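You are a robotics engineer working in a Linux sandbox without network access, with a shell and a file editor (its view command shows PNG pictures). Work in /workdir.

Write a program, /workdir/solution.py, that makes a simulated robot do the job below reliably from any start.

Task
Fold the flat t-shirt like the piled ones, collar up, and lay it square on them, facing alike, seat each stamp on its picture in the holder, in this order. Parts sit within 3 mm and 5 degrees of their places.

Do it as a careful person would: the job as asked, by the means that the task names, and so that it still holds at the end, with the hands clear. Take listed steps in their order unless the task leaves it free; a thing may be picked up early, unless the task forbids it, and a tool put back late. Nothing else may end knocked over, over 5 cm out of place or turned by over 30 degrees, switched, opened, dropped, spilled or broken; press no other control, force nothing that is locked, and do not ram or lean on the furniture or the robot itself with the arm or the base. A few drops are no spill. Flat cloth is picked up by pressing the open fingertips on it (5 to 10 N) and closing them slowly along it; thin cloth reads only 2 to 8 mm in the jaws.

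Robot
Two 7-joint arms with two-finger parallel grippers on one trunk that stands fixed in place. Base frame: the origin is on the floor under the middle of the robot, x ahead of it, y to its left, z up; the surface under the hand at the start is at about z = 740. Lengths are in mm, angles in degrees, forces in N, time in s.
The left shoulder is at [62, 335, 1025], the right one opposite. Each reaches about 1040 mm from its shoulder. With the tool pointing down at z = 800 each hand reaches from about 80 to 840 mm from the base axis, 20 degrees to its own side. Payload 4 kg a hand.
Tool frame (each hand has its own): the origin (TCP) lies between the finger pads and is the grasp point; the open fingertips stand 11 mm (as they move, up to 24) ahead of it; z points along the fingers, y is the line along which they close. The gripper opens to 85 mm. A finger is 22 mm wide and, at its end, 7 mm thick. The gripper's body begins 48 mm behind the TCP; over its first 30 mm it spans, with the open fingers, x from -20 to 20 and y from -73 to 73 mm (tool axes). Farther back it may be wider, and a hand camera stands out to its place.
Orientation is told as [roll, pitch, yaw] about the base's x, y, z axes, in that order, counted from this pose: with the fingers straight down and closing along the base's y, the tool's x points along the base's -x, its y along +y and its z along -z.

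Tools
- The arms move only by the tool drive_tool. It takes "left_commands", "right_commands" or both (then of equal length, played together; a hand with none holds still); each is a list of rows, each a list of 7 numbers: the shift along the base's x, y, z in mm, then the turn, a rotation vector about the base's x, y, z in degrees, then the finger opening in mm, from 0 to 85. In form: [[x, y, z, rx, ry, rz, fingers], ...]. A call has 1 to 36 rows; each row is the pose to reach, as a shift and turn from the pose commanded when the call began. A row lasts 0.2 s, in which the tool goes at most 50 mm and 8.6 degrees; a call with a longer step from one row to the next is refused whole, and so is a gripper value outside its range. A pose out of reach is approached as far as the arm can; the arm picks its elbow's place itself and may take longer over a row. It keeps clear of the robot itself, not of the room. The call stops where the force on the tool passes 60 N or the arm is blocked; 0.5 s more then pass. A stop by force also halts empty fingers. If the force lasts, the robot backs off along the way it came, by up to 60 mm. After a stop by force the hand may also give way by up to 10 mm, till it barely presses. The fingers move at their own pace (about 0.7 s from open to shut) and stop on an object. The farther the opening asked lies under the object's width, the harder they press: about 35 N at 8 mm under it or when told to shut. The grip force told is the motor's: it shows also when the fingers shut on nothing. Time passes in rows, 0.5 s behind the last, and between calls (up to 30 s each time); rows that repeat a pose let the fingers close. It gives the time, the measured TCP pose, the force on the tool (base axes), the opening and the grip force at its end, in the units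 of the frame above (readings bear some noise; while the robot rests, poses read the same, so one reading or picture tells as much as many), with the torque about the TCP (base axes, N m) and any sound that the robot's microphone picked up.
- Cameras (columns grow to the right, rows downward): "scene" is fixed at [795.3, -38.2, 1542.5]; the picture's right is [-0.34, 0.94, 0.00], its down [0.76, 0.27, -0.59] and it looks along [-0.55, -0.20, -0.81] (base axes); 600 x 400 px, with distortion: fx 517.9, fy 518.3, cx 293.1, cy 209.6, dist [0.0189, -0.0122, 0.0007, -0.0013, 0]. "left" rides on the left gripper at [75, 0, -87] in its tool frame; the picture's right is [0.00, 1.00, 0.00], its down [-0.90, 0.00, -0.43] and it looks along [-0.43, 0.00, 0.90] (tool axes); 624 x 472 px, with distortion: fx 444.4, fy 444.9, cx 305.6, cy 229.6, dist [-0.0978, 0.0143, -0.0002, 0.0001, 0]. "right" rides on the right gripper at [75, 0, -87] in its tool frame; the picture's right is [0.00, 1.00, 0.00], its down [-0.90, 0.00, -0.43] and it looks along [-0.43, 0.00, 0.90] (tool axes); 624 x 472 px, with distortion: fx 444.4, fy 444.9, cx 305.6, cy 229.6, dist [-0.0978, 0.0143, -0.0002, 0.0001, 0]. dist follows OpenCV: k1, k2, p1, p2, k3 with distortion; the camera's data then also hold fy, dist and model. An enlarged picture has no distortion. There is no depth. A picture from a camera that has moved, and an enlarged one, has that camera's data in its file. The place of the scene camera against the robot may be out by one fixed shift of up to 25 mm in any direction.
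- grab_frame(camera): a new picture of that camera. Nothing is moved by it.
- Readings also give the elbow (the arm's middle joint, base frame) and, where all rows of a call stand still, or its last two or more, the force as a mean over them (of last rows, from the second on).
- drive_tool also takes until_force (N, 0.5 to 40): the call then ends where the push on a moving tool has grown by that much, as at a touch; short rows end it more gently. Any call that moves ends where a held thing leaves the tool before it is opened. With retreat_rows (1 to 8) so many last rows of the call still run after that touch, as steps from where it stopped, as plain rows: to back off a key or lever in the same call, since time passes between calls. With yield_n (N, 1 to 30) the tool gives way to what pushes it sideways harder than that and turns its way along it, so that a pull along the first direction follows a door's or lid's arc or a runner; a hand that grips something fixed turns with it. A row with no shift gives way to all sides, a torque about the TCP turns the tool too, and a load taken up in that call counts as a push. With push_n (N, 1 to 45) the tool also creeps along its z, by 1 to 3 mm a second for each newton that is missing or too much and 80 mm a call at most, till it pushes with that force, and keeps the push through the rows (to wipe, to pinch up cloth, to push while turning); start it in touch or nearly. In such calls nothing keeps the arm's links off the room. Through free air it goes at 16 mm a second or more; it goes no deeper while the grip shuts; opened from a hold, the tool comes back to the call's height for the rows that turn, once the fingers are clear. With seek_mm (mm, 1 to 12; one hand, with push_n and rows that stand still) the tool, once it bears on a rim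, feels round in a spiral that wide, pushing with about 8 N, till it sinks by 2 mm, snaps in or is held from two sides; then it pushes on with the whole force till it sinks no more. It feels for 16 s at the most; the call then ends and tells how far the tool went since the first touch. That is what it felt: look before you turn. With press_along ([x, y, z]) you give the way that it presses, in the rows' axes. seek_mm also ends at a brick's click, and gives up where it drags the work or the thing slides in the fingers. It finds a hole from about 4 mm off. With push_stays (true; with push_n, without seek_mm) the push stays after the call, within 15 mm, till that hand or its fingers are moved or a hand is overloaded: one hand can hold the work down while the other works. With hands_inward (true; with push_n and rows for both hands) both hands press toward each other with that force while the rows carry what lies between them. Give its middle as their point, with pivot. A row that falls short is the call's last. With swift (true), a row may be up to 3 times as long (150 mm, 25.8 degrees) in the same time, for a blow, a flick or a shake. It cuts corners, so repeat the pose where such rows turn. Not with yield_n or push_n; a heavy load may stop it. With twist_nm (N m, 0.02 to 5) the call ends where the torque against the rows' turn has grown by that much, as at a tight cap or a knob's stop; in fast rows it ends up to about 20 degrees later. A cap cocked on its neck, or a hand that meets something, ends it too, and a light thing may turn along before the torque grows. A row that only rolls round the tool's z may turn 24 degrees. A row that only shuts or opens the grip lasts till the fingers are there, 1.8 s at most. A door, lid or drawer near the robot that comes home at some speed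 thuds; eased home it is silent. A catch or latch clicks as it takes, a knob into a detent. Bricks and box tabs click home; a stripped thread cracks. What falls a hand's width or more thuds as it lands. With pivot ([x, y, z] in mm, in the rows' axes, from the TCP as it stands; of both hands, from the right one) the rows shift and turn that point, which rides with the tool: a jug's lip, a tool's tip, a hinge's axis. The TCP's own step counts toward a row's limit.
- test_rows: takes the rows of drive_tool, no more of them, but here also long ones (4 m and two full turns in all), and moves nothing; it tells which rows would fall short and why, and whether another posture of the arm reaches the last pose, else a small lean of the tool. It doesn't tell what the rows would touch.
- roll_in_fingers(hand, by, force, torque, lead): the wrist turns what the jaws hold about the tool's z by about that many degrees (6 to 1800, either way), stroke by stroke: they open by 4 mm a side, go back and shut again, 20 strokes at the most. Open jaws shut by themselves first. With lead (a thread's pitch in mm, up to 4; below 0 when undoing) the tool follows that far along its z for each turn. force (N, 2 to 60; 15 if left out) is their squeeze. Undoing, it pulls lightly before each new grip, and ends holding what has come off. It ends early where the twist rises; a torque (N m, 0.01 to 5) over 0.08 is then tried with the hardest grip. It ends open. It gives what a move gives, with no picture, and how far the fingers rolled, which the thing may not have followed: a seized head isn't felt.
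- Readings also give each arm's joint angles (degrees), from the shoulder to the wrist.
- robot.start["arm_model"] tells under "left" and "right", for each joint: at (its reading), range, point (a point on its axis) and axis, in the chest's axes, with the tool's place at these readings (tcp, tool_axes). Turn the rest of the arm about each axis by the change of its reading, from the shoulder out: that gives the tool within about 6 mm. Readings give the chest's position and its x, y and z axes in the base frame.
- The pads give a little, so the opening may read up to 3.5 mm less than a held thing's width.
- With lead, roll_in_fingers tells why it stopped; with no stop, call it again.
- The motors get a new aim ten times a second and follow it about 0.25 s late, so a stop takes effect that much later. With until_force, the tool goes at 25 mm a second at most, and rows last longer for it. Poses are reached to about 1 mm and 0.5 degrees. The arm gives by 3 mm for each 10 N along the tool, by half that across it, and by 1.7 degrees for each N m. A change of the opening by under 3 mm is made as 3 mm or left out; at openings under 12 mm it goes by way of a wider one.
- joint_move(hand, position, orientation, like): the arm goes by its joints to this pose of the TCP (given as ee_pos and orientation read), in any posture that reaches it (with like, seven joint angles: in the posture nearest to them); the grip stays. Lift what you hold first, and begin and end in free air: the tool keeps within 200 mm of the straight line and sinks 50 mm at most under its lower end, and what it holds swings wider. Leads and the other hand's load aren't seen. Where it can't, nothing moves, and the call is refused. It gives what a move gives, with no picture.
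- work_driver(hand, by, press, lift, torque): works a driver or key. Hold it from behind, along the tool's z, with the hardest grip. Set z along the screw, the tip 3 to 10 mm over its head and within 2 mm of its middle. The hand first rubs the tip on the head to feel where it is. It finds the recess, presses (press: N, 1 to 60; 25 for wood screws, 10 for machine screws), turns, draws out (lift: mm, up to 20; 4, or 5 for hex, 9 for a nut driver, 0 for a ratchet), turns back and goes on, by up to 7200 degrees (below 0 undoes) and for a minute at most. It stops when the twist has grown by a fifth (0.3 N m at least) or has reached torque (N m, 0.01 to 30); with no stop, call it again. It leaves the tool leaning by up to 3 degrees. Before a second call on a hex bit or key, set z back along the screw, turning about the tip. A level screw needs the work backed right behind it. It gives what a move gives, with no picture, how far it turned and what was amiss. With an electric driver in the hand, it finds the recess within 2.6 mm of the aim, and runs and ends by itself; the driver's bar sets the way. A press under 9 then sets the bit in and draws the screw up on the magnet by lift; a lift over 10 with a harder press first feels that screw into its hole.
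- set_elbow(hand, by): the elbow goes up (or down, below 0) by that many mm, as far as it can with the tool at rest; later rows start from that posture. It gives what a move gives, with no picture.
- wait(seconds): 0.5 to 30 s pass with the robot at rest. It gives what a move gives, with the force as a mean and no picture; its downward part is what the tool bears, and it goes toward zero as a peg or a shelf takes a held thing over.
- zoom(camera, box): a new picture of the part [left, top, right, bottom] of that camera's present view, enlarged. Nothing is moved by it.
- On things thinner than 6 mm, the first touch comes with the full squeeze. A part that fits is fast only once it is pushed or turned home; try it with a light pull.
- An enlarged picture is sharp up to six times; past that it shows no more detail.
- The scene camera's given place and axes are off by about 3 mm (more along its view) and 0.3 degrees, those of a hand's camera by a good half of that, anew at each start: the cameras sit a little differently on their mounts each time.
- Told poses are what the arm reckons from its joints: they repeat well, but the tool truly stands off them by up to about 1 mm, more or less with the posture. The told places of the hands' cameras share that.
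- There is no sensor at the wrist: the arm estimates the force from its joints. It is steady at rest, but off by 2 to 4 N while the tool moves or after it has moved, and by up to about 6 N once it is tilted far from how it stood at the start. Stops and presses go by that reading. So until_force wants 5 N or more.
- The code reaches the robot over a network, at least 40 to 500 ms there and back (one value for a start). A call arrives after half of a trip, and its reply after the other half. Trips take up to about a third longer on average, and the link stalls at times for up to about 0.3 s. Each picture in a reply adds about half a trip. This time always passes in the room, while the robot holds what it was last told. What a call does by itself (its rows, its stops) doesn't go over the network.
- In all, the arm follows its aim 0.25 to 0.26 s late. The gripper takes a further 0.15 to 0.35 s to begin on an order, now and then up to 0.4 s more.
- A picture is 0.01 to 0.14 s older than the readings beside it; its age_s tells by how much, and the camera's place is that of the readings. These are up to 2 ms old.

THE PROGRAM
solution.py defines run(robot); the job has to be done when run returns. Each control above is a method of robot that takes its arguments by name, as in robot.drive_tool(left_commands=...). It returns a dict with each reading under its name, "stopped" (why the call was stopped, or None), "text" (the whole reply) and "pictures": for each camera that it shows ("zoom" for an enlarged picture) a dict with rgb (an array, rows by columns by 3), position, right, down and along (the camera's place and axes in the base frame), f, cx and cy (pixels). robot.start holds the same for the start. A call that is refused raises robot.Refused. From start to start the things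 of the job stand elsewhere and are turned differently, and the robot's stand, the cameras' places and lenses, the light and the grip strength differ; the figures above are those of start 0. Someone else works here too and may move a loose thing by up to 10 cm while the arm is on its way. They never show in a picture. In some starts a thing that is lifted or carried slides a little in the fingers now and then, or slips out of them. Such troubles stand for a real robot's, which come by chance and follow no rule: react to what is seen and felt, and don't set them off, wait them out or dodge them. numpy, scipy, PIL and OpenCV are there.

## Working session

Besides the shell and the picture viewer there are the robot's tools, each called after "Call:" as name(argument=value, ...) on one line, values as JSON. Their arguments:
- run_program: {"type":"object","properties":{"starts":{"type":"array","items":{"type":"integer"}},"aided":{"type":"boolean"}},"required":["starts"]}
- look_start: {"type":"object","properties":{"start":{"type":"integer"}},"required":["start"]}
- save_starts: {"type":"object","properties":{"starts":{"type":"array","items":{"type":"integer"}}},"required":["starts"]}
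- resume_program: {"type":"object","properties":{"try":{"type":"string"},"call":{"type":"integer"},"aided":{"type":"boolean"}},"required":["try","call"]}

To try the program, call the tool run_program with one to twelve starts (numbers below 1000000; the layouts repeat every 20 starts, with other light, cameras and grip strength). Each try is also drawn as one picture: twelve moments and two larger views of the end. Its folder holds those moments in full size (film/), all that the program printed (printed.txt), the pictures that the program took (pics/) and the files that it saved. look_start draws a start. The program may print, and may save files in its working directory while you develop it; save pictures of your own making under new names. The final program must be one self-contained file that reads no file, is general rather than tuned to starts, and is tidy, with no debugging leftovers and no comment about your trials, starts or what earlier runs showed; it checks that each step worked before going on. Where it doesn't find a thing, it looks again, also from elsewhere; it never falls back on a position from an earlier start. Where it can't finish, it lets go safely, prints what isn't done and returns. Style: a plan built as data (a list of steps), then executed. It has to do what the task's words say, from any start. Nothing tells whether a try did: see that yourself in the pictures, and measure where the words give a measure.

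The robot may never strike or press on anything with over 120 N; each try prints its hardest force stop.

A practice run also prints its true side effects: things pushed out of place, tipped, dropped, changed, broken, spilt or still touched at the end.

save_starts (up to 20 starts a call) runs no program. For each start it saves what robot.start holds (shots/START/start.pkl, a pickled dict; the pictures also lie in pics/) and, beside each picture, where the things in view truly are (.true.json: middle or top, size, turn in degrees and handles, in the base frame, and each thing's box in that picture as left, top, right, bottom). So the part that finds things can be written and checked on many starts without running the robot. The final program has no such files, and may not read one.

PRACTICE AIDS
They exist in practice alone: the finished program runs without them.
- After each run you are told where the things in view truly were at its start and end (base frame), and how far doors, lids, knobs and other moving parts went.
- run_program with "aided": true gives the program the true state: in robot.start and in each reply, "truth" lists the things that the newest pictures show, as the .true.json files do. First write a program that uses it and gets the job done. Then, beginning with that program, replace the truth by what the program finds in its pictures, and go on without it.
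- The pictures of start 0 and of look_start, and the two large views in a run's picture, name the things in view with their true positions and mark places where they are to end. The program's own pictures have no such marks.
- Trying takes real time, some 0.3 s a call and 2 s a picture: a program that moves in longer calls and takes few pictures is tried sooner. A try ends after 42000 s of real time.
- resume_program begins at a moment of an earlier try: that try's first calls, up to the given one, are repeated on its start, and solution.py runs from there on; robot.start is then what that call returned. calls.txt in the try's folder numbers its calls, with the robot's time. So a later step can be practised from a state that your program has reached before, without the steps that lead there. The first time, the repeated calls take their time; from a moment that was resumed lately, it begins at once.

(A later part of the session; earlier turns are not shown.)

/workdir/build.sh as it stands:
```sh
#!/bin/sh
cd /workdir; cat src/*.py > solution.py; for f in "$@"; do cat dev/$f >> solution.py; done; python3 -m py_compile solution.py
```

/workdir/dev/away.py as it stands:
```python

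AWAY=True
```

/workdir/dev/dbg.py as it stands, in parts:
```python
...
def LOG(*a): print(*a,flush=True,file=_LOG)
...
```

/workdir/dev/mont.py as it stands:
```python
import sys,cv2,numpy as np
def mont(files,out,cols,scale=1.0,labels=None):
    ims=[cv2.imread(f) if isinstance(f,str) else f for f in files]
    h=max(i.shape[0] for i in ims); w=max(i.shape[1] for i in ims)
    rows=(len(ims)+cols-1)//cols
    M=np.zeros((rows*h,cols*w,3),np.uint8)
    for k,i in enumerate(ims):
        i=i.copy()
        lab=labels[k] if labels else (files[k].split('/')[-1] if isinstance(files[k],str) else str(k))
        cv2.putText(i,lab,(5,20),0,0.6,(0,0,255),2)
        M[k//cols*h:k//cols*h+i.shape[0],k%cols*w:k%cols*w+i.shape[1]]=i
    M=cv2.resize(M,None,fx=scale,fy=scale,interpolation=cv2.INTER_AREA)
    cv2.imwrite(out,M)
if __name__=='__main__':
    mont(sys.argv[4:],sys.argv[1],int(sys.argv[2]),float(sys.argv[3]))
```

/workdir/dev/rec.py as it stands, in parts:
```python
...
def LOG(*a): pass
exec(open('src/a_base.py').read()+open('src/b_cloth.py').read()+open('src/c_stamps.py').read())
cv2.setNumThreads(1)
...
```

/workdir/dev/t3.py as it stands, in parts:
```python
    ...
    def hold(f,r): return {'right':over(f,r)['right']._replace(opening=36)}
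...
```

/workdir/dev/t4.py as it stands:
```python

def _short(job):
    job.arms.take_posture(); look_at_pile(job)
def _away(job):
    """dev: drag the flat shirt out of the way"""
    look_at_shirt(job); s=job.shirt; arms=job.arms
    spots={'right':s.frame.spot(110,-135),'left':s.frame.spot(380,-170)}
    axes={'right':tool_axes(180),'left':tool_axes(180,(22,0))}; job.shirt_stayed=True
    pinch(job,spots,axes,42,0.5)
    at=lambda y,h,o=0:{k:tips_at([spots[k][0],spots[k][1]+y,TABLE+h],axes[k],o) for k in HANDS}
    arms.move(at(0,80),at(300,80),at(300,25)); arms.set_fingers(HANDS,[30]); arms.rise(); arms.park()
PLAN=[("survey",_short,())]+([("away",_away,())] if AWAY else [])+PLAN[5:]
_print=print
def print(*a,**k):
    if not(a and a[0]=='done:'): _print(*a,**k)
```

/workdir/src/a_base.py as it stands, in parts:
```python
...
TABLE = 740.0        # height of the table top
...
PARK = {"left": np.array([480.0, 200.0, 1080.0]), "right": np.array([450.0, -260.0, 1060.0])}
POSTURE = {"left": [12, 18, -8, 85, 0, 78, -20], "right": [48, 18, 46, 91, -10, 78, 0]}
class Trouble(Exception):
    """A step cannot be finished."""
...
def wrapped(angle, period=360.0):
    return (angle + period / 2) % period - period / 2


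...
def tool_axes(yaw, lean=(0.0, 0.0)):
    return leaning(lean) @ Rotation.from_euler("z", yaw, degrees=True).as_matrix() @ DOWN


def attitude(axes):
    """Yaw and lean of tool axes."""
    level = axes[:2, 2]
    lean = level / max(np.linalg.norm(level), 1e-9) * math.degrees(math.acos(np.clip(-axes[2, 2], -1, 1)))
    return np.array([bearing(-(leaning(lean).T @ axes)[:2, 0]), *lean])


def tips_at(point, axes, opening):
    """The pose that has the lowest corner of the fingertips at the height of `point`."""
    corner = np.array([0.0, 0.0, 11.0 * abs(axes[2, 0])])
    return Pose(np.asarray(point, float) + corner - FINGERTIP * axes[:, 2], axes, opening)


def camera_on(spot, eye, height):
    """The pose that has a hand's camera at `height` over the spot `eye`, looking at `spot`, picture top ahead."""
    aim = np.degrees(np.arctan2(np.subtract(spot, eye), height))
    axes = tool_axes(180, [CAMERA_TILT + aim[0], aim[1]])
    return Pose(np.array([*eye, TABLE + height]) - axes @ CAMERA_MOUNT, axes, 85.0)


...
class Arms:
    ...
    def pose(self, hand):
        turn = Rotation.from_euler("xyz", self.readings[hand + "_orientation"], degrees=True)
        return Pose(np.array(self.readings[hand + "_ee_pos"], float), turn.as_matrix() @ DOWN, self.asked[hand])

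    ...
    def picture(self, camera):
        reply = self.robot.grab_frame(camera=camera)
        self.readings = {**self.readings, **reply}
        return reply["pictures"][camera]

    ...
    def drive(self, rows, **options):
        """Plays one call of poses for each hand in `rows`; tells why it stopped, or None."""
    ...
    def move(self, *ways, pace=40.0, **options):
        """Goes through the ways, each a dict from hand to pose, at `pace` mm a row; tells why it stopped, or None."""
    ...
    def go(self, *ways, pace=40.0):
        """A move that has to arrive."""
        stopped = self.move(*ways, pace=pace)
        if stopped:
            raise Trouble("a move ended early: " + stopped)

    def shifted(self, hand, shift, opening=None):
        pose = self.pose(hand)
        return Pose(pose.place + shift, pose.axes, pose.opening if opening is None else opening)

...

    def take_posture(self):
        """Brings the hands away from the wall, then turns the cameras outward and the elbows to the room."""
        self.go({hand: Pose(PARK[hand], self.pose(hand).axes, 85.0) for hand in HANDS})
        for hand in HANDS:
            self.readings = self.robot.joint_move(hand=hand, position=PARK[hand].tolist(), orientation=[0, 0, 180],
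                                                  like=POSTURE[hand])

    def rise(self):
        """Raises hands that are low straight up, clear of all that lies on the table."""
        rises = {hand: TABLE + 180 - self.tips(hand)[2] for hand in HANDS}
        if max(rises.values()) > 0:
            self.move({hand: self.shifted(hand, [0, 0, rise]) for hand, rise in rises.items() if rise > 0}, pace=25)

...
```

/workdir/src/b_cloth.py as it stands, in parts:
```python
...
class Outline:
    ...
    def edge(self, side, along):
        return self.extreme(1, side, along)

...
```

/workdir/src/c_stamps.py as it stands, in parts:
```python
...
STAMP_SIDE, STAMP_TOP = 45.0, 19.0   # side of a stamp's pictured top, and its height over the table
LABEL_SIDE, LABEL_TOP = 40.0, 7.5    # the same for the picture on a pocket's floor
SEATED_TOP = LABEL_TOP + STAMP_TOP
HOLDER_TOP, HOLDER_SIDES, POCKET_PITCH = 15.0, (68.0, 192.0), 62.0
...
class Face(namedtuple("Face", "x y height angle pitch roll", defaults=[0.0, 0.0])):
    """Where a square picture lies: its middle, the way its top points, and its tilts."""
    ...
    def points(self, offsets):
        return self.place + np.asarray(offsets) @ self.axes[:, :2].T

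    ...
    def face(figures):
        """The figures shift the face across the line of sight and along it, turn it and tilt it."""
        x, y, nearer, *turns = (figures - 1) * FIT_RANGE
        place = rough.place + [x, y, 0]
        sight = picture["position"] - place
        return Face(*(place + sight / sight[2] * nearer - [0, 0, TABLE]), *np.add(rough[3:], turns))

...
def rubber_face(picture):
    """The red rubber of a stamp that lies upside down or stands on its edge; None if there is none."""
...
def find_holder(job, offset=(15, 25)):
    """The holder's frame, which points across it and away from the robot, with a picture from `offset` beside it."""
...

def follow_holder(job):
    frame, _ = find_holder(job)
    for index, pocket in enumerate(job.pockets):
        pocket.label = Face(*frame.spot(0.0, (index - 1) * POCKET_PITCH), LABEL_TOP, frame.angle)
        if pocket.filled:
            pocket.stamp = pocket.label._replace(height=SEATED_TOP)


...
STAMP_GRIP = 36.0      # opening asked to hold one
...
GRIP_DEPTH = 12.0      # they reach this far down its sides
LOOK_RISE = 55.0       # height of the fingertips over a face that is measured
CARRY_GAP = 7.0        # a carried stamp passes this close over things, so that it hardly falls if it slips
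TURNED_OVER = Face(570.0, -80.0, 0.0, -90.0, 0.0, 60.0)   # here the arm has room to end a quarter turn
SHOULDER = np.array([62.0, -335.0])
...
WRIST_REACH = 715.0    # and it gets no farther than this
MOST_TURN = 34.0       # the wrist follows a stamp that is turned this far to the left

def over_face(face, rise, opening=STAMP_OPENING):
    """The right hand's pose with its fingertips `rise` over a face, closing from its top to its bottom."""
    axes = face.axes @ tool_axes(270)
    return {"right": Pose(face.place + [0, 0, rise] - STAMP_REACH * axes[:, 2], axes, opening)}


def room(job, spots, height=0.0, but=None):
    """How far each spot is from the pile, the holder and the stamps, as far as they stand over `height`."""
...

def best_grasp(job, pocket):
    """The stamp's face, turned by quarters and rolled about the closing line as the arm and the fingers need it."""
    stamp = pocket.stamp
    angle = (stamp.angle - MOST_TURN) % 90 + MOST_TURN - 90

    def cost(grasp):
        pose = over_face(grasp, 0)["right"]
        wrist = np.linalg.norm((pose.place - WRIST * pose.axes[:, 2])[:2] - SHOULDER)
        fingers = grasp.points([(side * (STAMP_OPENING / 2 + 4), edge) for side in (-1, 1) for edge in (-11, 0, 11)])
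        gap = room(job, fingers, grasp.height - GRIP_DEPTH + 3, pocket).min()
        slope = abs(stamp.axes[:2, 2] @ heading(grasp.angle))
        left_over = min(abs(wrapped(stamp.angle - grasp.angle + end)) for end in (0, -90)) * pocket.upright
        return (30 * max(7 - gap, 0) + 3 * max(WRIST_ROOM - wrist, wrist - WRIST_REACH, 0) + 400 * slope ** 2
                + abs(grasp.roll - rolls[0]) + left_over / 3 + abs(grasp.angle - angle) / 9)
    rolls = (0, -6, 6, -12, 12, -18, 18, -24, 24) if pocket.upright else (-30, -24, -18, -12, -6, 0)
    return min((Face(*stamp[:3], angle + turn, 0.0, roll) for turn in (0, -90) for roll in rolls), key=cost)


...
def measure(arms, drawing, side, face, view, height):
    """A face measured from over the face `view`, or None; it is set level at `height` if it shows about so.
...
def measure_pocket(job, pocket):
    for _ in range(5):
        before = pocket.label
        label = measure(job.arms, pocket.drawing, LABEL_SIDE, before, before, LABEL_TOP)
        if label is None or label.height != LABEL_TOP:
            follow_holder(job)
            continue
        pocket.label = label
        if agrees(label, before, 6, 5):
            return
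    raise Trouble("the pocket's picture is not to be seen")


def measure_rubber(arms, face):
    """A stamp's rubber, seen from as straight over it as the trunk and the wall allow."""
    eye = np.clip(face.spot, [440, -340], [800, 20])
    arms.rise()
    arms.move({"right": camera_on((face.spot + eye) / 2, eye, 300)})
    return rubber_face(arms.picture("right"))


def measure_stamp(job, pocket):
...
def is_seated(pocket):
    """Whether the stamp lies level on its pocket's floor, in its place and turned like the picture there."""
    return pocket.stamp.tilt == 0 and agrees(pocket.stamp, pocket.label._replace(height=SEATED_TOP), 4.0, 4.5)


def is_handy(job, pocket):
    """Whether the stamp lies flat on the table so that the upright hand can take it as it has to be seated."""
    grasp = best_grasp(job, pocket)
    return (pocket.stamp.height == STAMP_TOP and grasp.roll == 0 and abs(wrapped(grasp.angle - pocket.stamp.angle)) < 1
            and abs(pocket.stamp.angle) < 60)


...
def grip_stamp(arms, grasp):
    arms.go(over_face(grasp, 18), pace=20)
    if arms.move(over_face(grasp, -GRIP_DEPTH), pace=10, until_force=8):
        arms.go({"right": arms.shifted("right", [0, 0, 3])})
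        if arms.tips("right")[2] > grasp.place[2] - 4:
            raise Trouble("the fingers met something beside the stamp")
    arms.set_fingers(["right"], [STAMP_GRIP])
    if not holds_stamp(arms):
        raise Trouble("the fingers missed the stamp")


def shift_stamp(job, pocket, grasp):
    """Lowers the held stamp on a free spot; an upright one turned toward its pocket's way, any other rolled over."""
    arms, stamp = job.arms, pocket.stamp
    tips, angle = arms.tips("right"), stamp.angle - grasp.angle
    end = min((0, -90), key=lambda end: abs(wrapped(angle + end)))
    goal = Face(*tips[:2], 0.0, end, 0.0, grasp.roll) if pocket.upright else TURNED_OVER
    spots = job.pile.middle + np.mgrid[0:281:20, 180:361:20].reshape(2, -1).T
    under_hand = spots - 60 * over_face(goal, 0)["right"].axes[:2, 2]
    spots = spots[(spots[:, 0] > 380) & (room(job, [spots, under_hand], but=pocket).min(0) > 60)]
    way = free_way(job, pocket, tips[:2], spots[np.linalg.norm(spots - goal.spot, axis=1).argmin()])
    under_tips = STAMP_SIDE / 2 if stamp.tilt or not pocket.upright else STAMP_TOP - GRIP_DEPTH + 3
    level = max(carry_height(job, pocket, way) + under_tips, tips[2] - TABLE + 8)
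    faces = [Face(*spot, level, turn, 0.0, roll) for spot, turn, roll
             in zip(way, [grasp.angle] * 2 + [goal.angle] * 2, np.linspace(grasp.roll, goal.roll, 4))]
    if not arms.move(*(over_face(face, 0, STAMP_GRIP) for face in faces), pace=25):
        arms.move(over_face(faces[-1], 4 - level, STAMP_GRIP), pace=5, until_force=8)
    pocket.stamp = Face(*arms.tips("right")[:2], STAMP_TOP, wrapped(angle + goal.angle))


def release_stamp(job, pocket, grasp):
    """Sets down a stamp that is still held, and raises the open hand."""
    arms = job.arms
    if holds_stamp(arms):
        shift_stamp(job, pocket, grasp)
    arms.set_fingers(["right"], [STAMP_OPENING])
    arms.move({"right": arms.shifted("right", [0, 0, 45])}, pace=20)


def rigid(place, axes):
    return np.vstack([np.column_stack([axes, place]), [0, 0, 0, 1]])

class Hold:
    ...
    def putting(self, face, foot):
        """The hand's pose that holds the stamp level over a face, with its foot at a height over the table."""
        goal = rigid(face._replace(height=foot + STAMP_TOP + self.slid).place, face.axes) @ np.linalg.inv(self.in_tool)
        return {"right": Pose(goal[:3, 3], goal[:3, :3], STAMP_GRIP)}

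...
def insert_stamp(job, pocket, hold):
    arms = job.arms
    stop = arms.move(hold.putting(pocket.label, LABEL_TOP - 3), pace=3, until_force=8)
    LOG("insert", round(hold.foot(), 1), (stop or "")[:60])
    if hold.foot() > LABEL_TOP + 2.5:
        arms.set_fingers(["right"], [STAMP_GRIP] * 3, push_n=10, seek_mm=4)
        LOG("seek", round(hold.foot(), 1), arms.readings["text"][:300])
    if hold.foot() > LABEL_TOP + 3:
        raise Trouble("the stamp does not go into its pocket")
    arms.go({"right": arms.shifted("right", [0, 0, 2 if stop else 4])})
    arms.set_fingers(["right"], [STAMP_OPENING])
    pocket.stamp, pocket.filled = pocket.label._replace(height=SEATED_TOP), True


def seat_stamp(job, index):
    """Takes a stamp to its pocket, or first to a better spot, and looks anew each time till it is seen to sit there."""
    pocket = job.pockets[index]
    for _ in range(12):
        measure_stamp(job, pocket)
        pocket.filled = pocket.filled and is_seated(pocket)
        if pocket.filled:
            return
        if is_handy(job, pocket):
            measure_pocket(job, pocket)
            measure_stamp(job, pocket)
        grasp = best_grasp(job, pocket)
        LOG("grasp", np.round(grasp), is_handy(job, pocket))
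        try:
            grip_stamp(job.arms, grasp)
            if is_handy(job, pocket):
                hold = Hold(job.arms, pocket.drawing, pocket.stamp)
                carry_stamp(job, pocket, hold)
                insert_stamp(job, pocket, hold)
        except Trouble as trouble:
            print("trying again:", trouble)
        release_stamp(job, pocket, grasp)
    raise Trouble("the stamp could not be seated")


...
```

```bash
cd /workdir; grep -n "CARRY\|LIFT" dev/c_stamps_old.txt | head; python3 - <<'E'
p='src/c_stamps.py'; s=open(p).read()
def rep(a,b):
    global s
    assert s.count(a)==1,(s.count(a),a)
    s=s.replace(a,b)
rep('''CARRY_GAP = 7.0        # a carried stamp passes this close over things, so that it hardly falls if it slips
''','''CARRY_GAP = 13.0       # a stamp that slips this high over things hardly falls, yet leaves the fingers and drags nothing
''')
rep('''MOST_TURN = 34.0 ''','''NEAR_WALL = -425.0     # further right than this, an upright hand would graze the wall
MOST_TURN = 34.0 ''')
rep('''def follow_holder(job):
    frame, _ = find_holder(job)
    for index, pocket in enumerate(job.pockets):
        pocket.label = Face(*frame.spot(0.0, (index - 1) * POCKET_PITCH), LABEL_TOP, frame.angle)
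        if pocket.filled:
            pocket.stamp = pocket.label._replace(height=SEATED_TOP)
''','''def place_holder(job, pocket, label):
    """Notes where one pocket's picture lies, and with it the others and the stamps seated on them."""
    for index, other in enumerate(job.pockets):
        x, y, _ = label.points([0, (index - job.pockets.index(pocket)) * POCKET_PITCH])
        other.label = Face(x, y, LABEL_TOP, label.angle)
        if other.filled:
            other.stamp = other.label._replace(height=SEATED_TOP)


def follow_holder(job):
    frame, _ = find_holder(job)
    place_holder(job, job.pockets[1], Face(*frame.origin, LABEL_TOP, frame.angle))
''')
rep('''def best_grasp(job, pocket):''','''def wall_roll(*faces):
    """The roll that keeps the hand off the wall at these faces."""
    return -12 if min(face.y for face in faces) < NEAR_WALL else 0


def best_grasp(job, pocket):''')
rep('''abs(grasp.roll - rolls[0])''','''abs(grasp.roll - wished)''')
rep('''    rolls = (0, -6, 6, -12, 12, -18, 18, -24, 24) if pocket.upright else (-30, -24, -18, -12, -6, 0)
''','''    rolls, wished = (range(-24, 25, 6), wall_roll(stamp, pocket.label)) if pocket.upright else (range(-30, 1, 6), -30)
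''')
rep('''        label = measure(job.arms, pocket.drawing, LABEL_SIDE, before, before, LABEL_TOP)
''','''        view = before._replace(roll=wall_roll(before))
        label = measure(job.arms, pocket.drawing, LABEL_SIDE, before, view, LABEL_TOP)
''')
rep('''        pocket.label = label
        if agrees''','''        place_holder(job, pocket, label)
        if agrees''')
rep('''    """A stamp's rubber, seen from as straight over it as the trunk and the wall allow."""
    eye = np.clip(face.spot, [440, -340], [800, 20])
    arms.rise()
    arms.move({"right": camera_on((face.spot + eye) / 2, eye, 300)})
    return rubber_face(arms.picture("right"))
''','''    """A stamp's rubber, or None; it is sought from two sides, since it may stand on its edge."""
    arms.rise()
    for shift in (-70, 70):
        eye = np.clip(face.spot + [shift, 0], [440, -340], [800, 20])
        arms.move({"right": camera_on((face.spot + eye) / 2, eye, 300)})
        if rubber := rubber_face(arms.picture("right")):
            return rubber
    return None
''')
rep('''pocket.label._replace(height=SEATED_TOP), 4.0, 4.5)''','''pocket.label._replace(height=SEATED_TOP), 7.0, 4.5)''')
rep('''    """Whether the stamp lies flat on the table so that the upright hand can take it as it has to be seated."""
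    grasp = best_grasp(job, pocket)
    return (pocket.stamp.height == STAMP_TOP and grasp.roll == 0 and abs(wrapped(grasp.angle - pocket.stamp.angle)) < 1
            and abs(pocket.stamp.angle) < 60)
''','''    """Whether the stamp lies flat on the table so that the hand can take it as it has to be seated."""
    grasp, stamp = best_grasp(job, pocket), pocket.stamp
    return (pocket.upright and stamp.height == STAMP_TOP and grasp.roll == wall_roll(pocket.label)
            and abs(wrapped(grasp.angle - stamp.angle)) < 1 and abs(stamp.angle) < 60)
''')
rep('''    if arms.move(over_face(grasp, -GRIP_DEPTH), pace=10, until_force=8):
''','''    corner = 2.5 if grasp.roll else 0.0   # a rolled fingertip reaches lower with its corner
    if arms.move(over_face(grasp, corner - GRIP_DEPTH), pace=10, until_force=8):
''')
rep('''in zip(way, [grasp.angle] * 2 + [goal.angle] * 2,''','''in zip(way, [attitude(arms.pose("right").axes)[0] - 270] * 2 + [goal.angle] * 2,''')
rep('''    faces = [Face(*spot, level, turn, 0.0, roll) for spot, turn, roll
             in zip(way, [attitude(arms.pose("right").axes)[0] - 270] * 2 + [goal.angle] * 2, np.linspace(grasp.roll, goal.roll, 4))]
''','''    turns = [attitude(arms.pose("right").axes)[0] - 270] * 2 + [goal.angle] * 2
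    faces = [Face(*spot, level, turn, 0.0, roll)
             for spot, turn, roll in zip(way, turns, np.linspace(grasp.roll, goal.roll, 4))]
''')
rep('''    arms.move({"right": arms.shifted("right", [0, 0, 45])}, pace=20)
''','''    arms.move({"right": arms.shifted("right", [0, 0, 45])}, pace=20)
    if not pocket.upright:
        arms.rise()
        arms.unwind("right")
''')
rep('''push_n=10, seek_mm=4)''','''push_n=10, seek_mm=4, press_along=[0, 0, -1])''')
rep('''        pocket.filled = pocket.filled and is_seated(pocket)
''','''        if pocket.filled and not is_seated(pocket):
            follow_holder(job)
            measure_stamp(job, pocket)
            pocket.filled = is_seated(pocket)
''')
open(p,'w').write(s)
p='src/a_base.py'; s=open(p).read()
rep('''    def take_posture(self):
        """Brings the hands away from the wall, then turns the cameras outward and the elbows to the room."""
''','''    def unwind(self, hand):
        """Takes an arm to its usual posture, with the camera outward and the elbow to the room."""
        self.readings = self.robot.joint_move(hand=hand, position=PARK[hand].tolist(), orientation=[0, 0, 180],
                                              like=POSTURE[hand])

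    def take_posture(self):
        """Brings the hands away from the wall, then unwinds the arms."""
''')
rep('''            self.readings = self.robot.joint_move(hand=hand, position=PARK[hand].tolist(), orientation=[0, 0, 180],
                                                  like=POSTURE[hand])
''','''            self.unwind(hand)
''')
open(p,'w').write(s)
E
grep -n "def carry_height" -A8 src/c_stamps.py; grep -n "foot" dev/c_stamps_old.txt | head -20
```

```text
198:CARRY_RISE = 32.0      # height of a carried stamp's foot over the table
324:    arms.go(*(hold.putting(way, CARRY_RISE) for way in (*ways, label)), pace=25)
361:        above = over_face(pocket.stamp, CARRY_RISE - GRIP_DEPTH, STAMP_GRIP)
315:def carry_height(job, pocket, way):
316-    """The height over the table at which the foot of a pocket's stamp clears everything on a way."""
317-    spots = np.linspace(way[:-1], way[1:], 25)
318-    return CARRY_GAP + next(height for height in np.arange(HOLDER_TOP, 200)
319-                            if room(job, spots, height, pocket).min() > 34)
320-
321-
322-def wall_roll(*faces):
323-    """The roll that keeps the hand off the wall at these faces."""
198:CARRY_RISE = 32.0      # height of a carried stamp's foot over the table
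287:    def putting(self, face, foot):
288:        """The hand's pose that holds the stamp level over a face, with its foot at a height over the table."""
289:        goal = rigid(face._replace(height=foot + STAMP_TOP).place, face.axes) @ np.linalg.inv(self.view @ self.bias)
292:    def foot(self):
325:    for foot in (HOLDER_TOP + 12, HOLDER_TOP + 4):
327:        arms.go(hold.putting(label, foot), pace=10)
335:    LOG("insert", round(hold.foot(), 1), (stop or "")[:60])
336:    if hold.foot() > LABEL_TOP + 2:
338:        LOG("seek", round(hold.foot(), 1), arms.readings["text"][:300])
339:    if hold.foot() > HOLDER_TOP - 3:
```

```bash
cd /workdir; grep -n "" runs/027_start3/calls.txt | sed -n '130,150p' | cut -c1-150; python3 dev/mont.py dev/m.jpg 3 0.8 runs/027_start3/pics/{124,126,131,133,135,141}_right.png
```

```text
130:130 212.2 s grab_frame
131:131 214.5 s drive_tool
132:132 214.6 s grab_frame
133:133 215.8 s drive_tool
134:134 217.7 s drive_tool
135:135 218.4 s drive_tool
136:136 219.6 s drive_tool
137:137 220.4 s drive_tool
138:138 222.0 s drive_tool
139:139 222.9 s drive_tool
140:140 222.9 s grab_frame
141:141 223.9 s drive_tool
142:142 224.0 s grab_frame
143:143 225.1 s drive_tool
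144:144 225.2 s grab_frame
145:145 227.1 s drive_tool
146:146 227.1 s grab_frame
147:147 228.3 s drive_tool
148:148 230.8 s drive_tool
149:149 232.0 s drive_tool
150:150 235.6 s drive_tool
```

View /workdir/dev/m.jpg

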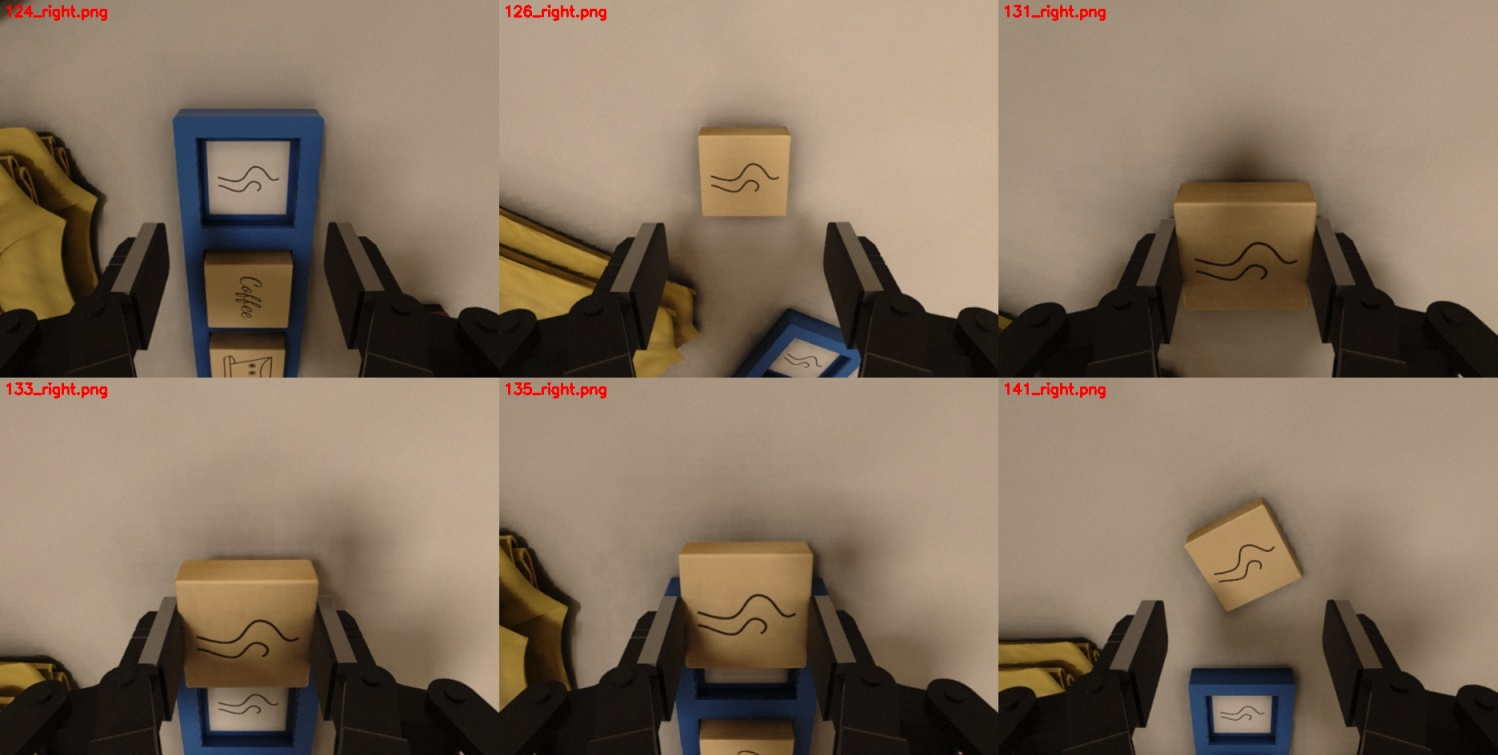

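```bash
cd /workdir; cat > dev/t10.py <<'E'

# dev: by start: drops while crossing / tip a stamp / push the holder to the wall
import os as _os
_S=int(_os.getcwd().split('start')[-1]); _rng=np.random.default_rng(_S); _left=[6]; _carry=carry_stamp
MODE={2:'tip',6:'tip',16:'tip',7:'wall',8:'wall',3:'wall'}.get(_S,'drop')
def _tip(job):
    p=job.pockets[_S%3]; measure_stamp(job,p); p.upright=False
    g=best_grasp(job,p); LOG('TIP',np.round(g)); grip_stamp(job.arms,g); release_stamp(job,p,g); p.upright=True
def _wall(job):
    arms=job.arms; l=job.pockets[1].label; ax=tool_axes(180)
    at=lambda y,h:{'right':tips_at([l.x+(_S-7)*1.0,l.y+y,TABLE+h],tool_axes(270),30)}
    arms.go(at(120,150),at(120,6)); arms.move(at(107-40,6),pace=5,until_force=8); arms.go(at(90,30),at(90,150))
def _dropping(job,pocket,hold):
    if _left[0]==0: return _carry(job,pocket,hold)
    _left[0]-=1; arms=job.arms; label=pocket.label; i=job.pockets.index(pocket)
    d=_rng.uniform(4,(2-i)*POCKET_PITCH+54); at=lambda d:Face(*label.points([0,max(d,0)])[:2],0,label.angle); foot=HOLDER_TOP+CARRY_GAP
    arms.go(hold.putting(pocket.stamp,50),hold.putting(at(d+24),50),hold.putting(at(d+24),foot),pace=30)
    rows=[hold.putting(at(d+k),foot)['right']._replace(opening=STAMP_GRIP if k>0 else 50) for k in (18,12,6,-6,-18)]
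    arms.drive({'right':rows}); LOG('DROP',i,round(d),foot); raise Trouble('drop')
_i=[n for n,_,_ in PLAN].index("find the stamps")+1
if MODE=='tip': PLAN.insert(_i+_S%3,("tip",_tip,()))
if MODE=='wall': PLAN.insert(_i+(_S==8),("wall",_wall,()))
if MODE=='drop':
    carry_stamp=_dropping
    def _again(job):
        try: seat_stamp(job,0)
        except Trouble as t: print(t)
    PLAN.insert(_i,("again",_again,()))
_print2=print
def print(*a,**k):
    if not(len(a)>1 and str(a[1])=='drop'): _print2(*a,**k)
E
./build.sh dbg.py away.py t4.py t10.py
```

```text
(no output)
```

Call:
run_program(starts=[2,6,16,7,8,3,0,1,4,5,11], aided=true)

```text
start 2: the program ran to its end; ended at 327 s after 173 calls; force stops 0; side effects: none; picture: runs/028_start2/film.png
truly, at the start (base frame, mm): stamped yellow t-shirt middle [481.0, 70.0, 742.0], its own corners (two of the hem, then the upper outer ends) [[249.0, 237.0, 742.0], [250.0, -96.0, 742.0], [596.0, -182.0, 743.0], [596.0, 323.0, 743.0]], the middle of its top edge [684.0, 70.0, 742.0], 100% lying open; wooden coffee stamp middle [276.0, -163.0, 749.0], turned -91.0 degrees; wooden cup stamp middle [361.0, -182.0, 749.0], turned -90.0 degrees; wooden steam stamp middle [466.0, -166.0, 749.0], turned -100.0 degrees; folded yellow t-shirt middle [359.0, -340.0, 771.0], turned -97.0 degrees; blue stamp holder middle [560.0, -350.0, 747.0], turned -90.0 degrees; folded yellow t-shirt middle [369.0, -344.0, 750.0], turned -100.0 degrees; brown ink cube middle [670.0, -400.0, 749.0], turned -90.0 degrees
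truly, at the end (base frame, mm): stamped yellow t-shirt middle [478.0, 174.0, 747.0], its own corners (two of the hem, then the upper outer ends) [[244.0, 210.0, 742.0], [329.0, 185.0, 753.0], [613.0, 169.0, 750.0], [598.0, 282.0, 742.0]], the middle of its top edge [664.0, 94.0, 748.0], 49% lying open; wooden coffee stamp middle [561.0, -350.0, 757.0], turned -90.0 degrees; wooden cup stamp middle [560.0, -414.0, 757.0], turned -90.0 degrees; wooden steam stamp middle [561.0, -289.0, 757.0], turned -90.0 degrees; folded yellow t-shirt middle [359.0, -340.0, 771.0], turned -97.0 degrees; folded yellow t-shirt middle [369.0, -344.0, 750.0], turned -100.0 degrees; blue stamp holder middle [560.0, -350.0, 747.0], turned -90.0 degrees; brown ink cube middle [670.0, -400.0, 749.0], turned -90.0 degrees

start 6: the program ran to its end; ended at 308 s after 162 calls; force stops 0; side effects: none; picture: runs/028_start6/film.png
truly, at the start (base frame, mm): stamped yellow t-shirt middle [591.0, 140.0, 742.0], its own corners (two of the hem, then the upper outer ends) [[370.0, 320.0, 742.0], [350.0, -13.0, 742.0], [691.0, -119.0, 743.0], [720.0, 385.0, 743.0]], the middle of its top edge [794.0, 128.0, 742.0], 100% lying open; wooden coffee stamp middle [366.0, -186.0, 749.0], turned -71.0 degrees; wooden cup stamp middle [435.0, -152.0, 749.0], turned -93.0 degrees; wooden steam stamp middle [546.0, -167.0, 749.0], turned -73.0 degrees; folded yellow t-shirt middle [458.0, -348.0, 771.0], turned -89.0 degrees; folded yellow t-shirt middle [468.0, -344.0, 750.0], turned -92.0 degrees; blue stamp holder middle [660.0, -350.0, 747.0], turned -90.0 degrees; brown ink cube middle [770.0, -400.0, 749.0], turned -90.0 degrees
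truly, at the end (base frame, mm): stamped yellow t-shirt middle [580.0, 234.0, 747.0], its own corners (two of the hem, then the upper outer ends) [[361.0, 314.0, 742.0], [433.0, 230.0, 757.0], [709.0, 226.0, 750.0], [723.0, 340.0, 743.0]], the middle of its top edge [759.0, 140.0, 752.0], 47% lying open; wooden coffee stamp middle [661.0, -350.0, 757.0], turned -90.0 degrees; wooden cup stamp middle [660.0, -411.0, 757.0], turned -90.0 degrees; wooden steam stamp middle [661.0, -288.0, 757.0], turned -91.0 degrees; folded yellow t-shirt middle [458.0, -348.0, 771.0], turned -89.0 degrees; folded yellow t-shirt middle [468.0, -344.0, 750.0], turned -92.0 degrees; blue stamp holder middle [660.0, -350.0, 747.0], turned -90.0 degrees

start 16: the program ran to its end; ended at 370 s after 192 calls; force stops 0; side effects: none; picture: runs/028_start16/film.png
truly, at the start (base frame, mm): stamped yellow t-shirt middle [518.0, 141.0, 742.0], its own corners (two of the hem, then the upper outer ends) [[290.0, 311.0, 742.0], [284.0, -21.0, 742.0], [628.0, -113.0, 743.0], [637.0, 391.0, 743.0]], the middle of its top edge [721.0, 137.0, 742.0], 100% lying open; wooden coffee stamp middle [311.0, -168.0, 749.0], turned -76.0 degrees; wooden cup stamp middle [397.0, -143.0, 749.0], turned -69.0 degrees; wooden steam stamp middle [515.0, -126.0, 749.0], turned -93.0 degrees; folded yellow t-shirt middle [396.0, -346.0, 771.0], turned -88.0 degrees; folded yellow t-shirt middle [406.0, -342.0, 750.0], turned -91.0 degrees; blue stamp holder middle [610.0, -350.0, 747.0], turned -90.0 degrees; brown ink cube middle [720.0, -400.0, 749.0], turned -90.0 degrees
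truly, at the end (base frame, mm): stamped yellow t-shirt middle [514.0, 252.0, 747.0], its own corners (two of the hem, then the upper outer ends) [[296.0, 334.0, 742.0], [358.0, 261.0, 758.0], [645.0, 229.0, 751.0], [652.0, 346.0, 742.0]], the middle of its top edge [698.0, 172.0, 747.0], 47% lying open; wooden coffee stamp middle [610.0, -351.0, 757.0], turned -90.0 degrees; wooden cup stamp middle [610.0, -412.0, 757.0], turned -90.0 degrees; wooden steam stamp middle [611.0, -289.0, 757.0], turned -90.0 degrees; folded yellow t-shirt middle [396.0, -346.0, 771.0], turned -88.0 degrees; folded yellow t-shirt middle [406.0, -342.0, 750.0], turned -91.0 degrees; blue stamp holder middle [610.0, -350.0, 747.0], turned -90.0 degrees; brown ink cube middle [720.0, -400.0, 749.0], turned -90.0 degrees
trying again: a move ended early: stopped in row 5 (right hand): the held thing left the tool; the commanded pose is now the measured one
trying again: a move ended early: stopped in row 5 (right hand): the held thing left the tool; the commanded pose is now the measured one

start 7: the program ran to its end; ended at 183 s after 101 calls; force stops 0; side effects: none; picture: runs/028_start7/film.png
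truly, at the start (base frame, mm): stamped yellow t-shirt middle [516.0, 130.0, 742.0], its own corners (two of the hem, then the upper outer ends) [[276.0, 283.0, 742.0], [294.0, -49.0, 742.0], [644.0, -116.0, 743.0], [617.0, 388.0, 743.0]], the middle of its top edge [719.0, 141.0, 742.0], 100% lying open; wooden coffee stamp middle [324.0, -187.0, 749.0], turned -81.0 degrees; wooden cup stamp middle [393.0, -164.0, 749.0], turned -81.0 degrees; wooden steam stamp middle [477.0, -127.0, 749.0], turned -92.0 degrees; folded yellow t-shirt middle [390.0, -349.0, 771.0], turned -88.0 degrees; blue stamp holder middle [610.0, -350.0, 747.0], turned -90.0 degrees; folded yellow t-shirt middle [400.0, -344.0, 750.0], turned -91.0 degrees; brown ink cube middle [720.0, -400.0, 749.0], turned -90.0 degrees
truly, at the end (base frame, mm): stamped yellow t-shirt middle [519.0, 236.0, 747.0], its own corners (two of the hem, then the upper outer ends) [[282.0, 258.0, 742.0], [318.0, 236.0, 765.0], [656.0, 237.0, 751.0], [629.0, 342.0, 742.0]], the middle of its top edge [715.0, 180.0, 748.0], 49% lying open; wooden coffee stamp middle [610.0, -391.0, 757.0], turned -90.0 degrees; wooden cup stamp middle [610.0, -454.0, 757.0], turned -90.0 degrees; wooden steam stamp middle [610.0, -329.0, 757.0], turned -90.0 degrees; folded yellow t-shirt middle [390.0, -349.0, 771.0], turned -88.0 degrees; folded yellow t-shirt middle [400.0, -344.0, 750.0], turned -91.0 degrees; blue stamp holder middle [610.0, -391.0, 747.0], turned -90.0 degrees; brown ink cube middle [720.0, -400.0, 749.0], turned -90.0 degrees

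start 8: the program ran to its end; ended at 213 s after 109 calls; force stops 0; side effects: none; picture: runs/028_start8/film.png
truly, at the start (base frame, mm): stamped yellow t-shirt middle [481.0, 70.0, 742.0], its own corners (two of the hem, then the upper outer ends) [[250.0, 237.0, 742.0], [250.0, -96.0, 742.0], [596.0, -182.0, 743.0], [596.0, 322.0, 743.0]], the middle of its top edge [684.0, 70.0, 742.0], 100% lying open; wooden coffee stamp middle [246.0, -189.0, 749.0], turned -91.0 degrees; wooden cup stamp middle [349.0, -174.0, 749.0], turned -61.0 degrees; wooden steam stamp middle [450.0, -151.0, 749.0], turned -95.0 degrees; folded yellow t-shirt middle [358.0, -347.0, 771.0], turned -94.0 degrees; folded yellow t-shirt middle [368.0, -348.0, 750.0], turned -97.0 degrees; blue stamp holder middle [560.0, -350.0, 747.0], turned -90.0 degrees; brown ink cube middle [670.0, -400.0, 749.0], turned -90.0 degrees
truly, at the end (base frame, mm): stamped yellow t-shirt middle [475.0, 176.0, 746.0], its own corners (two of the hem, then the upper outer ends) [[243.0, 218.0, 742.0], [332.0, 183.0, 757.0], [614.0, 180.0, 750.0], [596.0, 280.0, 742.0]], the middle of its top edge [666.0, 101.0, 749.0], 52% lying open; wooden coffee stamp middle [560.0, -391.0, 757.0], turned -90.0 degrees; wooden cup stamp middle [560.0, -453.0, 757.0], turned -90.0 degrees; wooden steam stamp middle [560.0, -329.0, 757.0], turned -90.0 degrees; folded yellow t-shirt middle [358.0, -347.0, 771.0], turned -94.0 degrees; folded yellow t-shirt middle [368.0, -348.0, 750.0], turned -97.0 degrees; blue stamp holder middle [560.0, -391.0, 747.0], turned -90.0 degrees; brown ink cube middle [670.0, -400.0, 749.0], turned -90.0 degrees

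start 3: the program ran to its end; ended at 165 s after 103 calls; force stops 0; side effects: none; picture: runs/028_start3/film.png
truly, at the start (base frame, mm): stamped yellow t-shirt middle [618.0, 115.0, 742.0], its own corners (two of the hem, then the upper outer ends) [[382.0, 276.0, 742.0], [391.0, -57.0, 742.0], [739.0, -134.0, 742.0], [726.0, 370.0, 743.0]], the middle of its top edge [821.0, 120.0, 742.0], 100% lying open; wooden coffee stamp middle [372.0, -184.0, 749.0], turned -123.0 degrees; wooden cup stamp middle [460.0, -173.0, 749.0], turned -107.0 degrees; wooden steam stamp middle [550.0, -175.0, 749.0], turned -62.0 degrees; folded yellow t-shirt middle [465.0, -355.0, 771.0], turned -89.0 degrees; folded yellow t-shirt middle [475.0, -351.0, 750.0], turned -91.0 degrees; blue stamp holder middle [660.0, -350.0, 747.0], turned -90.0 degrees; brown ink cube middle [770.0, -400.0, 749.0], turned -90.0 degrees
truly, at the end (base frame, mm): stamped yellow t-shirt middle [611.0, 212.0, 747.0], its own corners (two of the hem, then the upper outer ends) [[371.0, 251.0, 742.0], [434.0, 208.0, 757.0], [753.0, 212.0, 751.0], [721.0, 331.0, 742.0]], the middle of its top edge [800.0, 129.0, 756.0], 49% lying open; wooden coffee stamp middle [660.0, -389.0, 757.0], turned -90.0 degrees; wooden cup stamp middle [659.0, -451.0, 757.0], turned -90.0 degrees; wooden steam stamp middle [659.0, -328.0, 757.0], turned -90.0 degrees; folded yellow t-shirt middle [465.0, -355.0, 771.0], turned -89.0 degrees; folded yellow t-shirt middle [475.0, -351.0, 750.0], turned -91.0 degrees; blue stamp holder middle [659.0, -390.0, 747.0], turned -90.0 degrees

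start 0: the program ran to its end; ended at 546 s after 297 calls; force stops 0; side effects: none; picture: runs/028_start0/film.png
truly, at the start (base frame, mm): stamped yellow t-shirt middle [465.0, 134.0, 742.0], its own corners (two of the hem, then the upper outer ends) [[227.0, 291.0, 742.0], [240.0, -41.0, 742.0], [590.0, -113.0, 743.0], [569.0, 391.0, 743.0]], the middle of its top edge [668.0, 143.0, 742.0], 100% lying open; wooden coffee stamp middle [284.0, -156.0, 749.0], turned -69.0 degrees; wooden cup stamp middle [356.0, -164.0, 749.0], turned -75.0 degrees; wooden steam stamp middle [457.0, -136.0, 749.0], turned -107.0 degrees; folded yellow t-shirt middle [352.0, -352.0, 771.0], turned -93.0 degrees; blue stamp holder middle [560.0, -350.0, 747.0], turned -90.0 degrees; folded yellow t-shirt middle [362.0, -353.0, 750.0], turned -96.0 degrees; brown ink cube middle [670.0, -400.0, 749.0], turned -90.0 degrees
truly, at the end (base frame, mm): stamped yellow t-shirt middle [464.0, 243.0, 746.0], its own corners (two of the hem, then the upper outer ends) [[225.0, 266.0, 742.0], [313.0, 244.0, 754.0], [600.0, 243.0, 751.0], [572.0, 357.0, 742.0]], the middle of its top edge [659.0, 178.0, 750.0], 50% lying open; wooden coffee stamp middle [559.0, -350.0, 757.0], turned -91.0 degrees; wooden cup stamp middle [560.0, -412.0, 757.0], turned -90.0 degrees; wooden steam stamp middle [560.0, -288.0, 757.0], turned -91.0 degrees; folded yellow t-shirt middle [352.0, -352.0, 771.0], turned -93.0 degrees; folded yellow t-shirt middle [362.0, -353.0, 750.0], turned -96.0 degrees; blue stamp holder middle [559.0, -350.0, 747.0], turned -90.0 degrees; brown ink cube middle [670.0, -400.0, 749.0], turned -90.0 degrees
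the stamp could not be seated
trying again: a move ended early: stopped in row 15 (right hand): the held thing left the tool; the commanded pose is now the measured one

start 1: the program ran to its end; ended at 516 s after 282 calls; force stops 0; side effects: none; picture: runs/028_start1/film.png
truly, at the start (base frame, mm): stamped yellow t-shirt middle [474.0, 112.0, 742.0], its own corners (two of the hem, then the upper outer ends) [[244.0, 280.0, 742.0], [241.0, -52.0, 742.0], [587.0, -141.0, 743.0], [591.0, 363.0, 743.0]], the middle of its top edge [677.0, 110.0, 742.0], 100% lying open; wooden coffee stamp middle [253.0, -170.0, 749.0], turned -78.0 degrees; wooden cup stamp middle [351.0, -132.0, 749.0], turned -97.0 degrees; wooden steam stamp middle [457.0, -132.0, 749.0], turned -97.0 degrees; blue stamp holder middle [560.0, -350.0, 747.0], turned -90.0 degrees; folded yellow t-shirt middle [344.0, -342.0, 771.0], turned -89.0 degrees; folded yellow t-shirt middle [354.0, -338.0, 750.0], turned -92.0 degrees; brown ink cube middle [670.0, -400.0, 749.0], turned -90.0 degrees
truly, at the end (base frame, mm): stamped yellow t-shirt middle [469.0, 219.0, 746.0], its own corners (two of the hem, then the upper outer ends) [[239.0, 262.0, 742.0], [323.0, 223.0, 753.0], [601.0, 217.0, 752.0], [594.0, 321.0, 742.0]], the middle of its top edge [659.0, 146.0, 749.0], 50% lying open; wooden coffee stamp middle [562.0, -351.0, 757.0], turned -90.0 degrees; wooden cup stamp middle [562.0, -413.0, 757.0], turned -90.0 degrees; wooden steam stamp middle [563.0, -289.0, 757.0], turned -90.0 degrees; folded yellow t-shirt middle [344.0, -342.0, 771.0], turned -89.0 degrees; folded yellow t-shirt middle [354.0, -338.0, 750.0], turned -92.0 degrees; blue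 stamp holder middle [562.0, -350.0, 747.0], turned -90.0 degrees; brown ink cube middle [670.0, -400.0, 749.0], turned -90.0 degrees
the stamp could not be seated

start 4: the program ran to its end; ended at 539 s after 295 calls; force stops 0; side effects: none; picture: runs/028_start4/film.png
truly, at the start (base frame, mm): stamped yellow t-shirt middle [490.0, 140.0, 742.0], its own corners (two of the hem, then the upper outer ends) [[258.0, 306.0, 742.0], [259.0, -27.0, 742.0], [606.0, -112.0, 743.0], [604.0, 393.0, 743.0]], the middle of its top edge [693.0, 141.0, 742.0], 100% lying open; wooden coffee stamp middle [259.0, -128.0, 749.0], turned -92.0 degrees; wooden cup stamp middle [373.0, -185.0, 749.0], turned -91.0 degrees; wooden steam stamp middle [453.0, -160.0, 749.0], turned -83.0 degrees; folded yellow t-shirt middle [359.0, -355.0, 771.0], turned -84.0 degrees; folded yellow t-shirt middle [371.0, -347.0, 750.0], turned -87.0 degrees; blue stamp holder middle [560.0, -350.0, 747.0], turned -90.0 degrees
truly, at the end (base frame, mm): stamped yellow t-shirt middle [481.0, 251.0, 746.0], its own corners (two of the hem, then the upper outer ends) [[247.0, 294.0, 742.0], [327.0, 267.0, 753.0], [621.0, 253.0, 751.0], [601.0, 351.0, 742.0]], the middle of its top edge [669.0, 174.0, 749.0], 50% lying open; wooden coffee stamp middle [561.0, -351.0, 757.0], turned -90.0 degrees; wooden cup stamp middle [560.0, -413.0, 757.0], turned -89.0 degrees; wooden steam stamp middle [560.0, -288.0, 757.0], turned -90.0 degrees; folded yellow t-shirt middle [359.0, -355.0, 771.0], turned -84.0 degrees; folded yellow t-shirt middle [371.0, -347.0, 750.0], turned -87.0 degrees; blue stamp holder middle [561.0, -350.0, 747.0], turned -90.0 degrees; brown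 ink cube middle [670.0, -400.0, 749.0], turned -90.0 degrees
trying again: the fingers missed the stamp
the stamp could not be seated

start 5: the program ran to its end; ended at 569 s after 300 calls; force stops 0; side effects: none; picture: runs/028_start5/film.png
truly, at the start (base frame, mm): stamped yellow t-shirt middle [481.0, 70.0, 742.0], its own corners (two of the hem, then the upper outer ends) [[250.0, 237.0, 742.0], [250.0, -96.0, 742.0], [596.0, -182.0, 743.0], [596.0, 322.0, 743.0]], the middle of its top edge [684.0, 70.0, 742.0], 100% lying open; wooden coffee stamp middle [275.0, -162.0, 749.0], turned -122.0 degrees; wooden cup stamp middle [366.0, -188.0, 749.0], turned -78.0 degrees; wooden steam stamp middle [437.0, -157.0, 749.0], turned -69.0 degrees; folded yellow t-shirt middle [346.0, -345.0, 771.0], turned -92.0 degrees; folded yellow t-shirt middle [356.0, -344.0, 750.0], turned -95.0 degrees; blue stamp holder middle [560.0, -350.0, 747.0], turned -90.0 degrees; brown ink cube middle [670.0, -400.0, 749.0], turned -90.0 degrees
truly, at the end (base frame, mm): stamped yellow t-shirt middle [479.0, 180.0, 747.0], its own corners (two of the hem, then the upper outer ends) [[250.0, 227.0, 742.0], [305.0, 181.0, 767.0], [616.0, 179.0, 751.0], [604.0, 278.0, 742.0]], the middle of its top edge [671.0, 117.0, 747.0], 48% lying open; wooden coffee stamp middle [561.0, -350.0, 757.0], turned -90.0 degrees; wooden cup stamp middle [560.0, -412.0, 757.0], turned -89.0 degrees; wooden steam stamp middle [561.0, -288.0, 757.0], turned -89.0 degrees; folded yellow t-shirt middle [346.0, -345.0, 771.0], turned -92.0 degrees; folded yellow t-shirt middle [356.0, -344.0, 750.0], turned -95.0 degrees; blue stamp holder middle [560.0, -350.0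, 747.0], turned -90.0 degrees; brown ink cube middle [670.0, -400.0, 749.0], turned -90.0 degrees
trying again: the fingers missed the stamp
the stamp could not be seated

start 11: the program ran to its end; ended at 477 s after 291 calls; force stops 0; side effects: none; picture: runs/028_start11/film.png
truly, at the start (base frame, mm): stamped yellow t-shirt middle [481.0, 20.0, 742.0], its own corners (two of the hem, then the upper outer ends) [[249.0, 187.0, 742.0], [250.0, -146.0, 742.0], [596.0, -232.0, 743.0], [596.0, 273.0, 743.0]], the middle of its top edge [684.0, 20.0, 742.0], 100% lying open; wooden coffee stamp middle [288.0, -182.0, 749.0], turned -112.0 degrees; wooden cup stamp middle [368.0, -222.0, 749.0], turned -92.0 degrees; wooden steam stamp middle [451.0, -185.0, 749.0], turned -74.0 degrees; folded yellow t-shirt middle [355.0, -395.0, 771.0], turned -93.0 degrees; folded yellow t-shirt middle [365.0, -395.0, 750.0], turned -96.0 degrees; blue stamp holder middle [560.0, -400.0, 747.0], turned -90.0 degrees; brown ink cube middle [670.0, -450.0, 749.0], turned -90.0 degrees
truly, at the end (base frame, mm): stamped yellow t-shirt middle [476.0, 130.0, 746.0], its own corners (two of the hem, then the upper outer ends) [[241.0, 165.0, 742.0], [341.0, 133.0, 760.0], [611.0, 131.0, 751.0], [593.0, 233.0, 742.0]], the middle of its top edge [666.0, 60.0, 748.0], 50% lying open; wooden coffee stamp middle [558.0, -400.0, 757.0], turned -90.0 degrees; wooden cup stamp middle [557.0, -462.0, 757.0], turned -90.0 degrees; wooden steam stamp middle [559.0, -339.0, 757.0], turned -91.0 degrees; folded yellow t-shirt middle [355.0, -395.0, 771.0], turned -93.0 degrees; folded yellow t-shirt middle [365.0, -395.0, 750.0], turned -96.0 degrees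; blue stamp holder middle [558.0, -400.0, 747.0], turned -91.0 degrees; brown ink cube middle [670.0, -450.0, 749.0], turned -90.0 degrees
the stamp could not be seated
```

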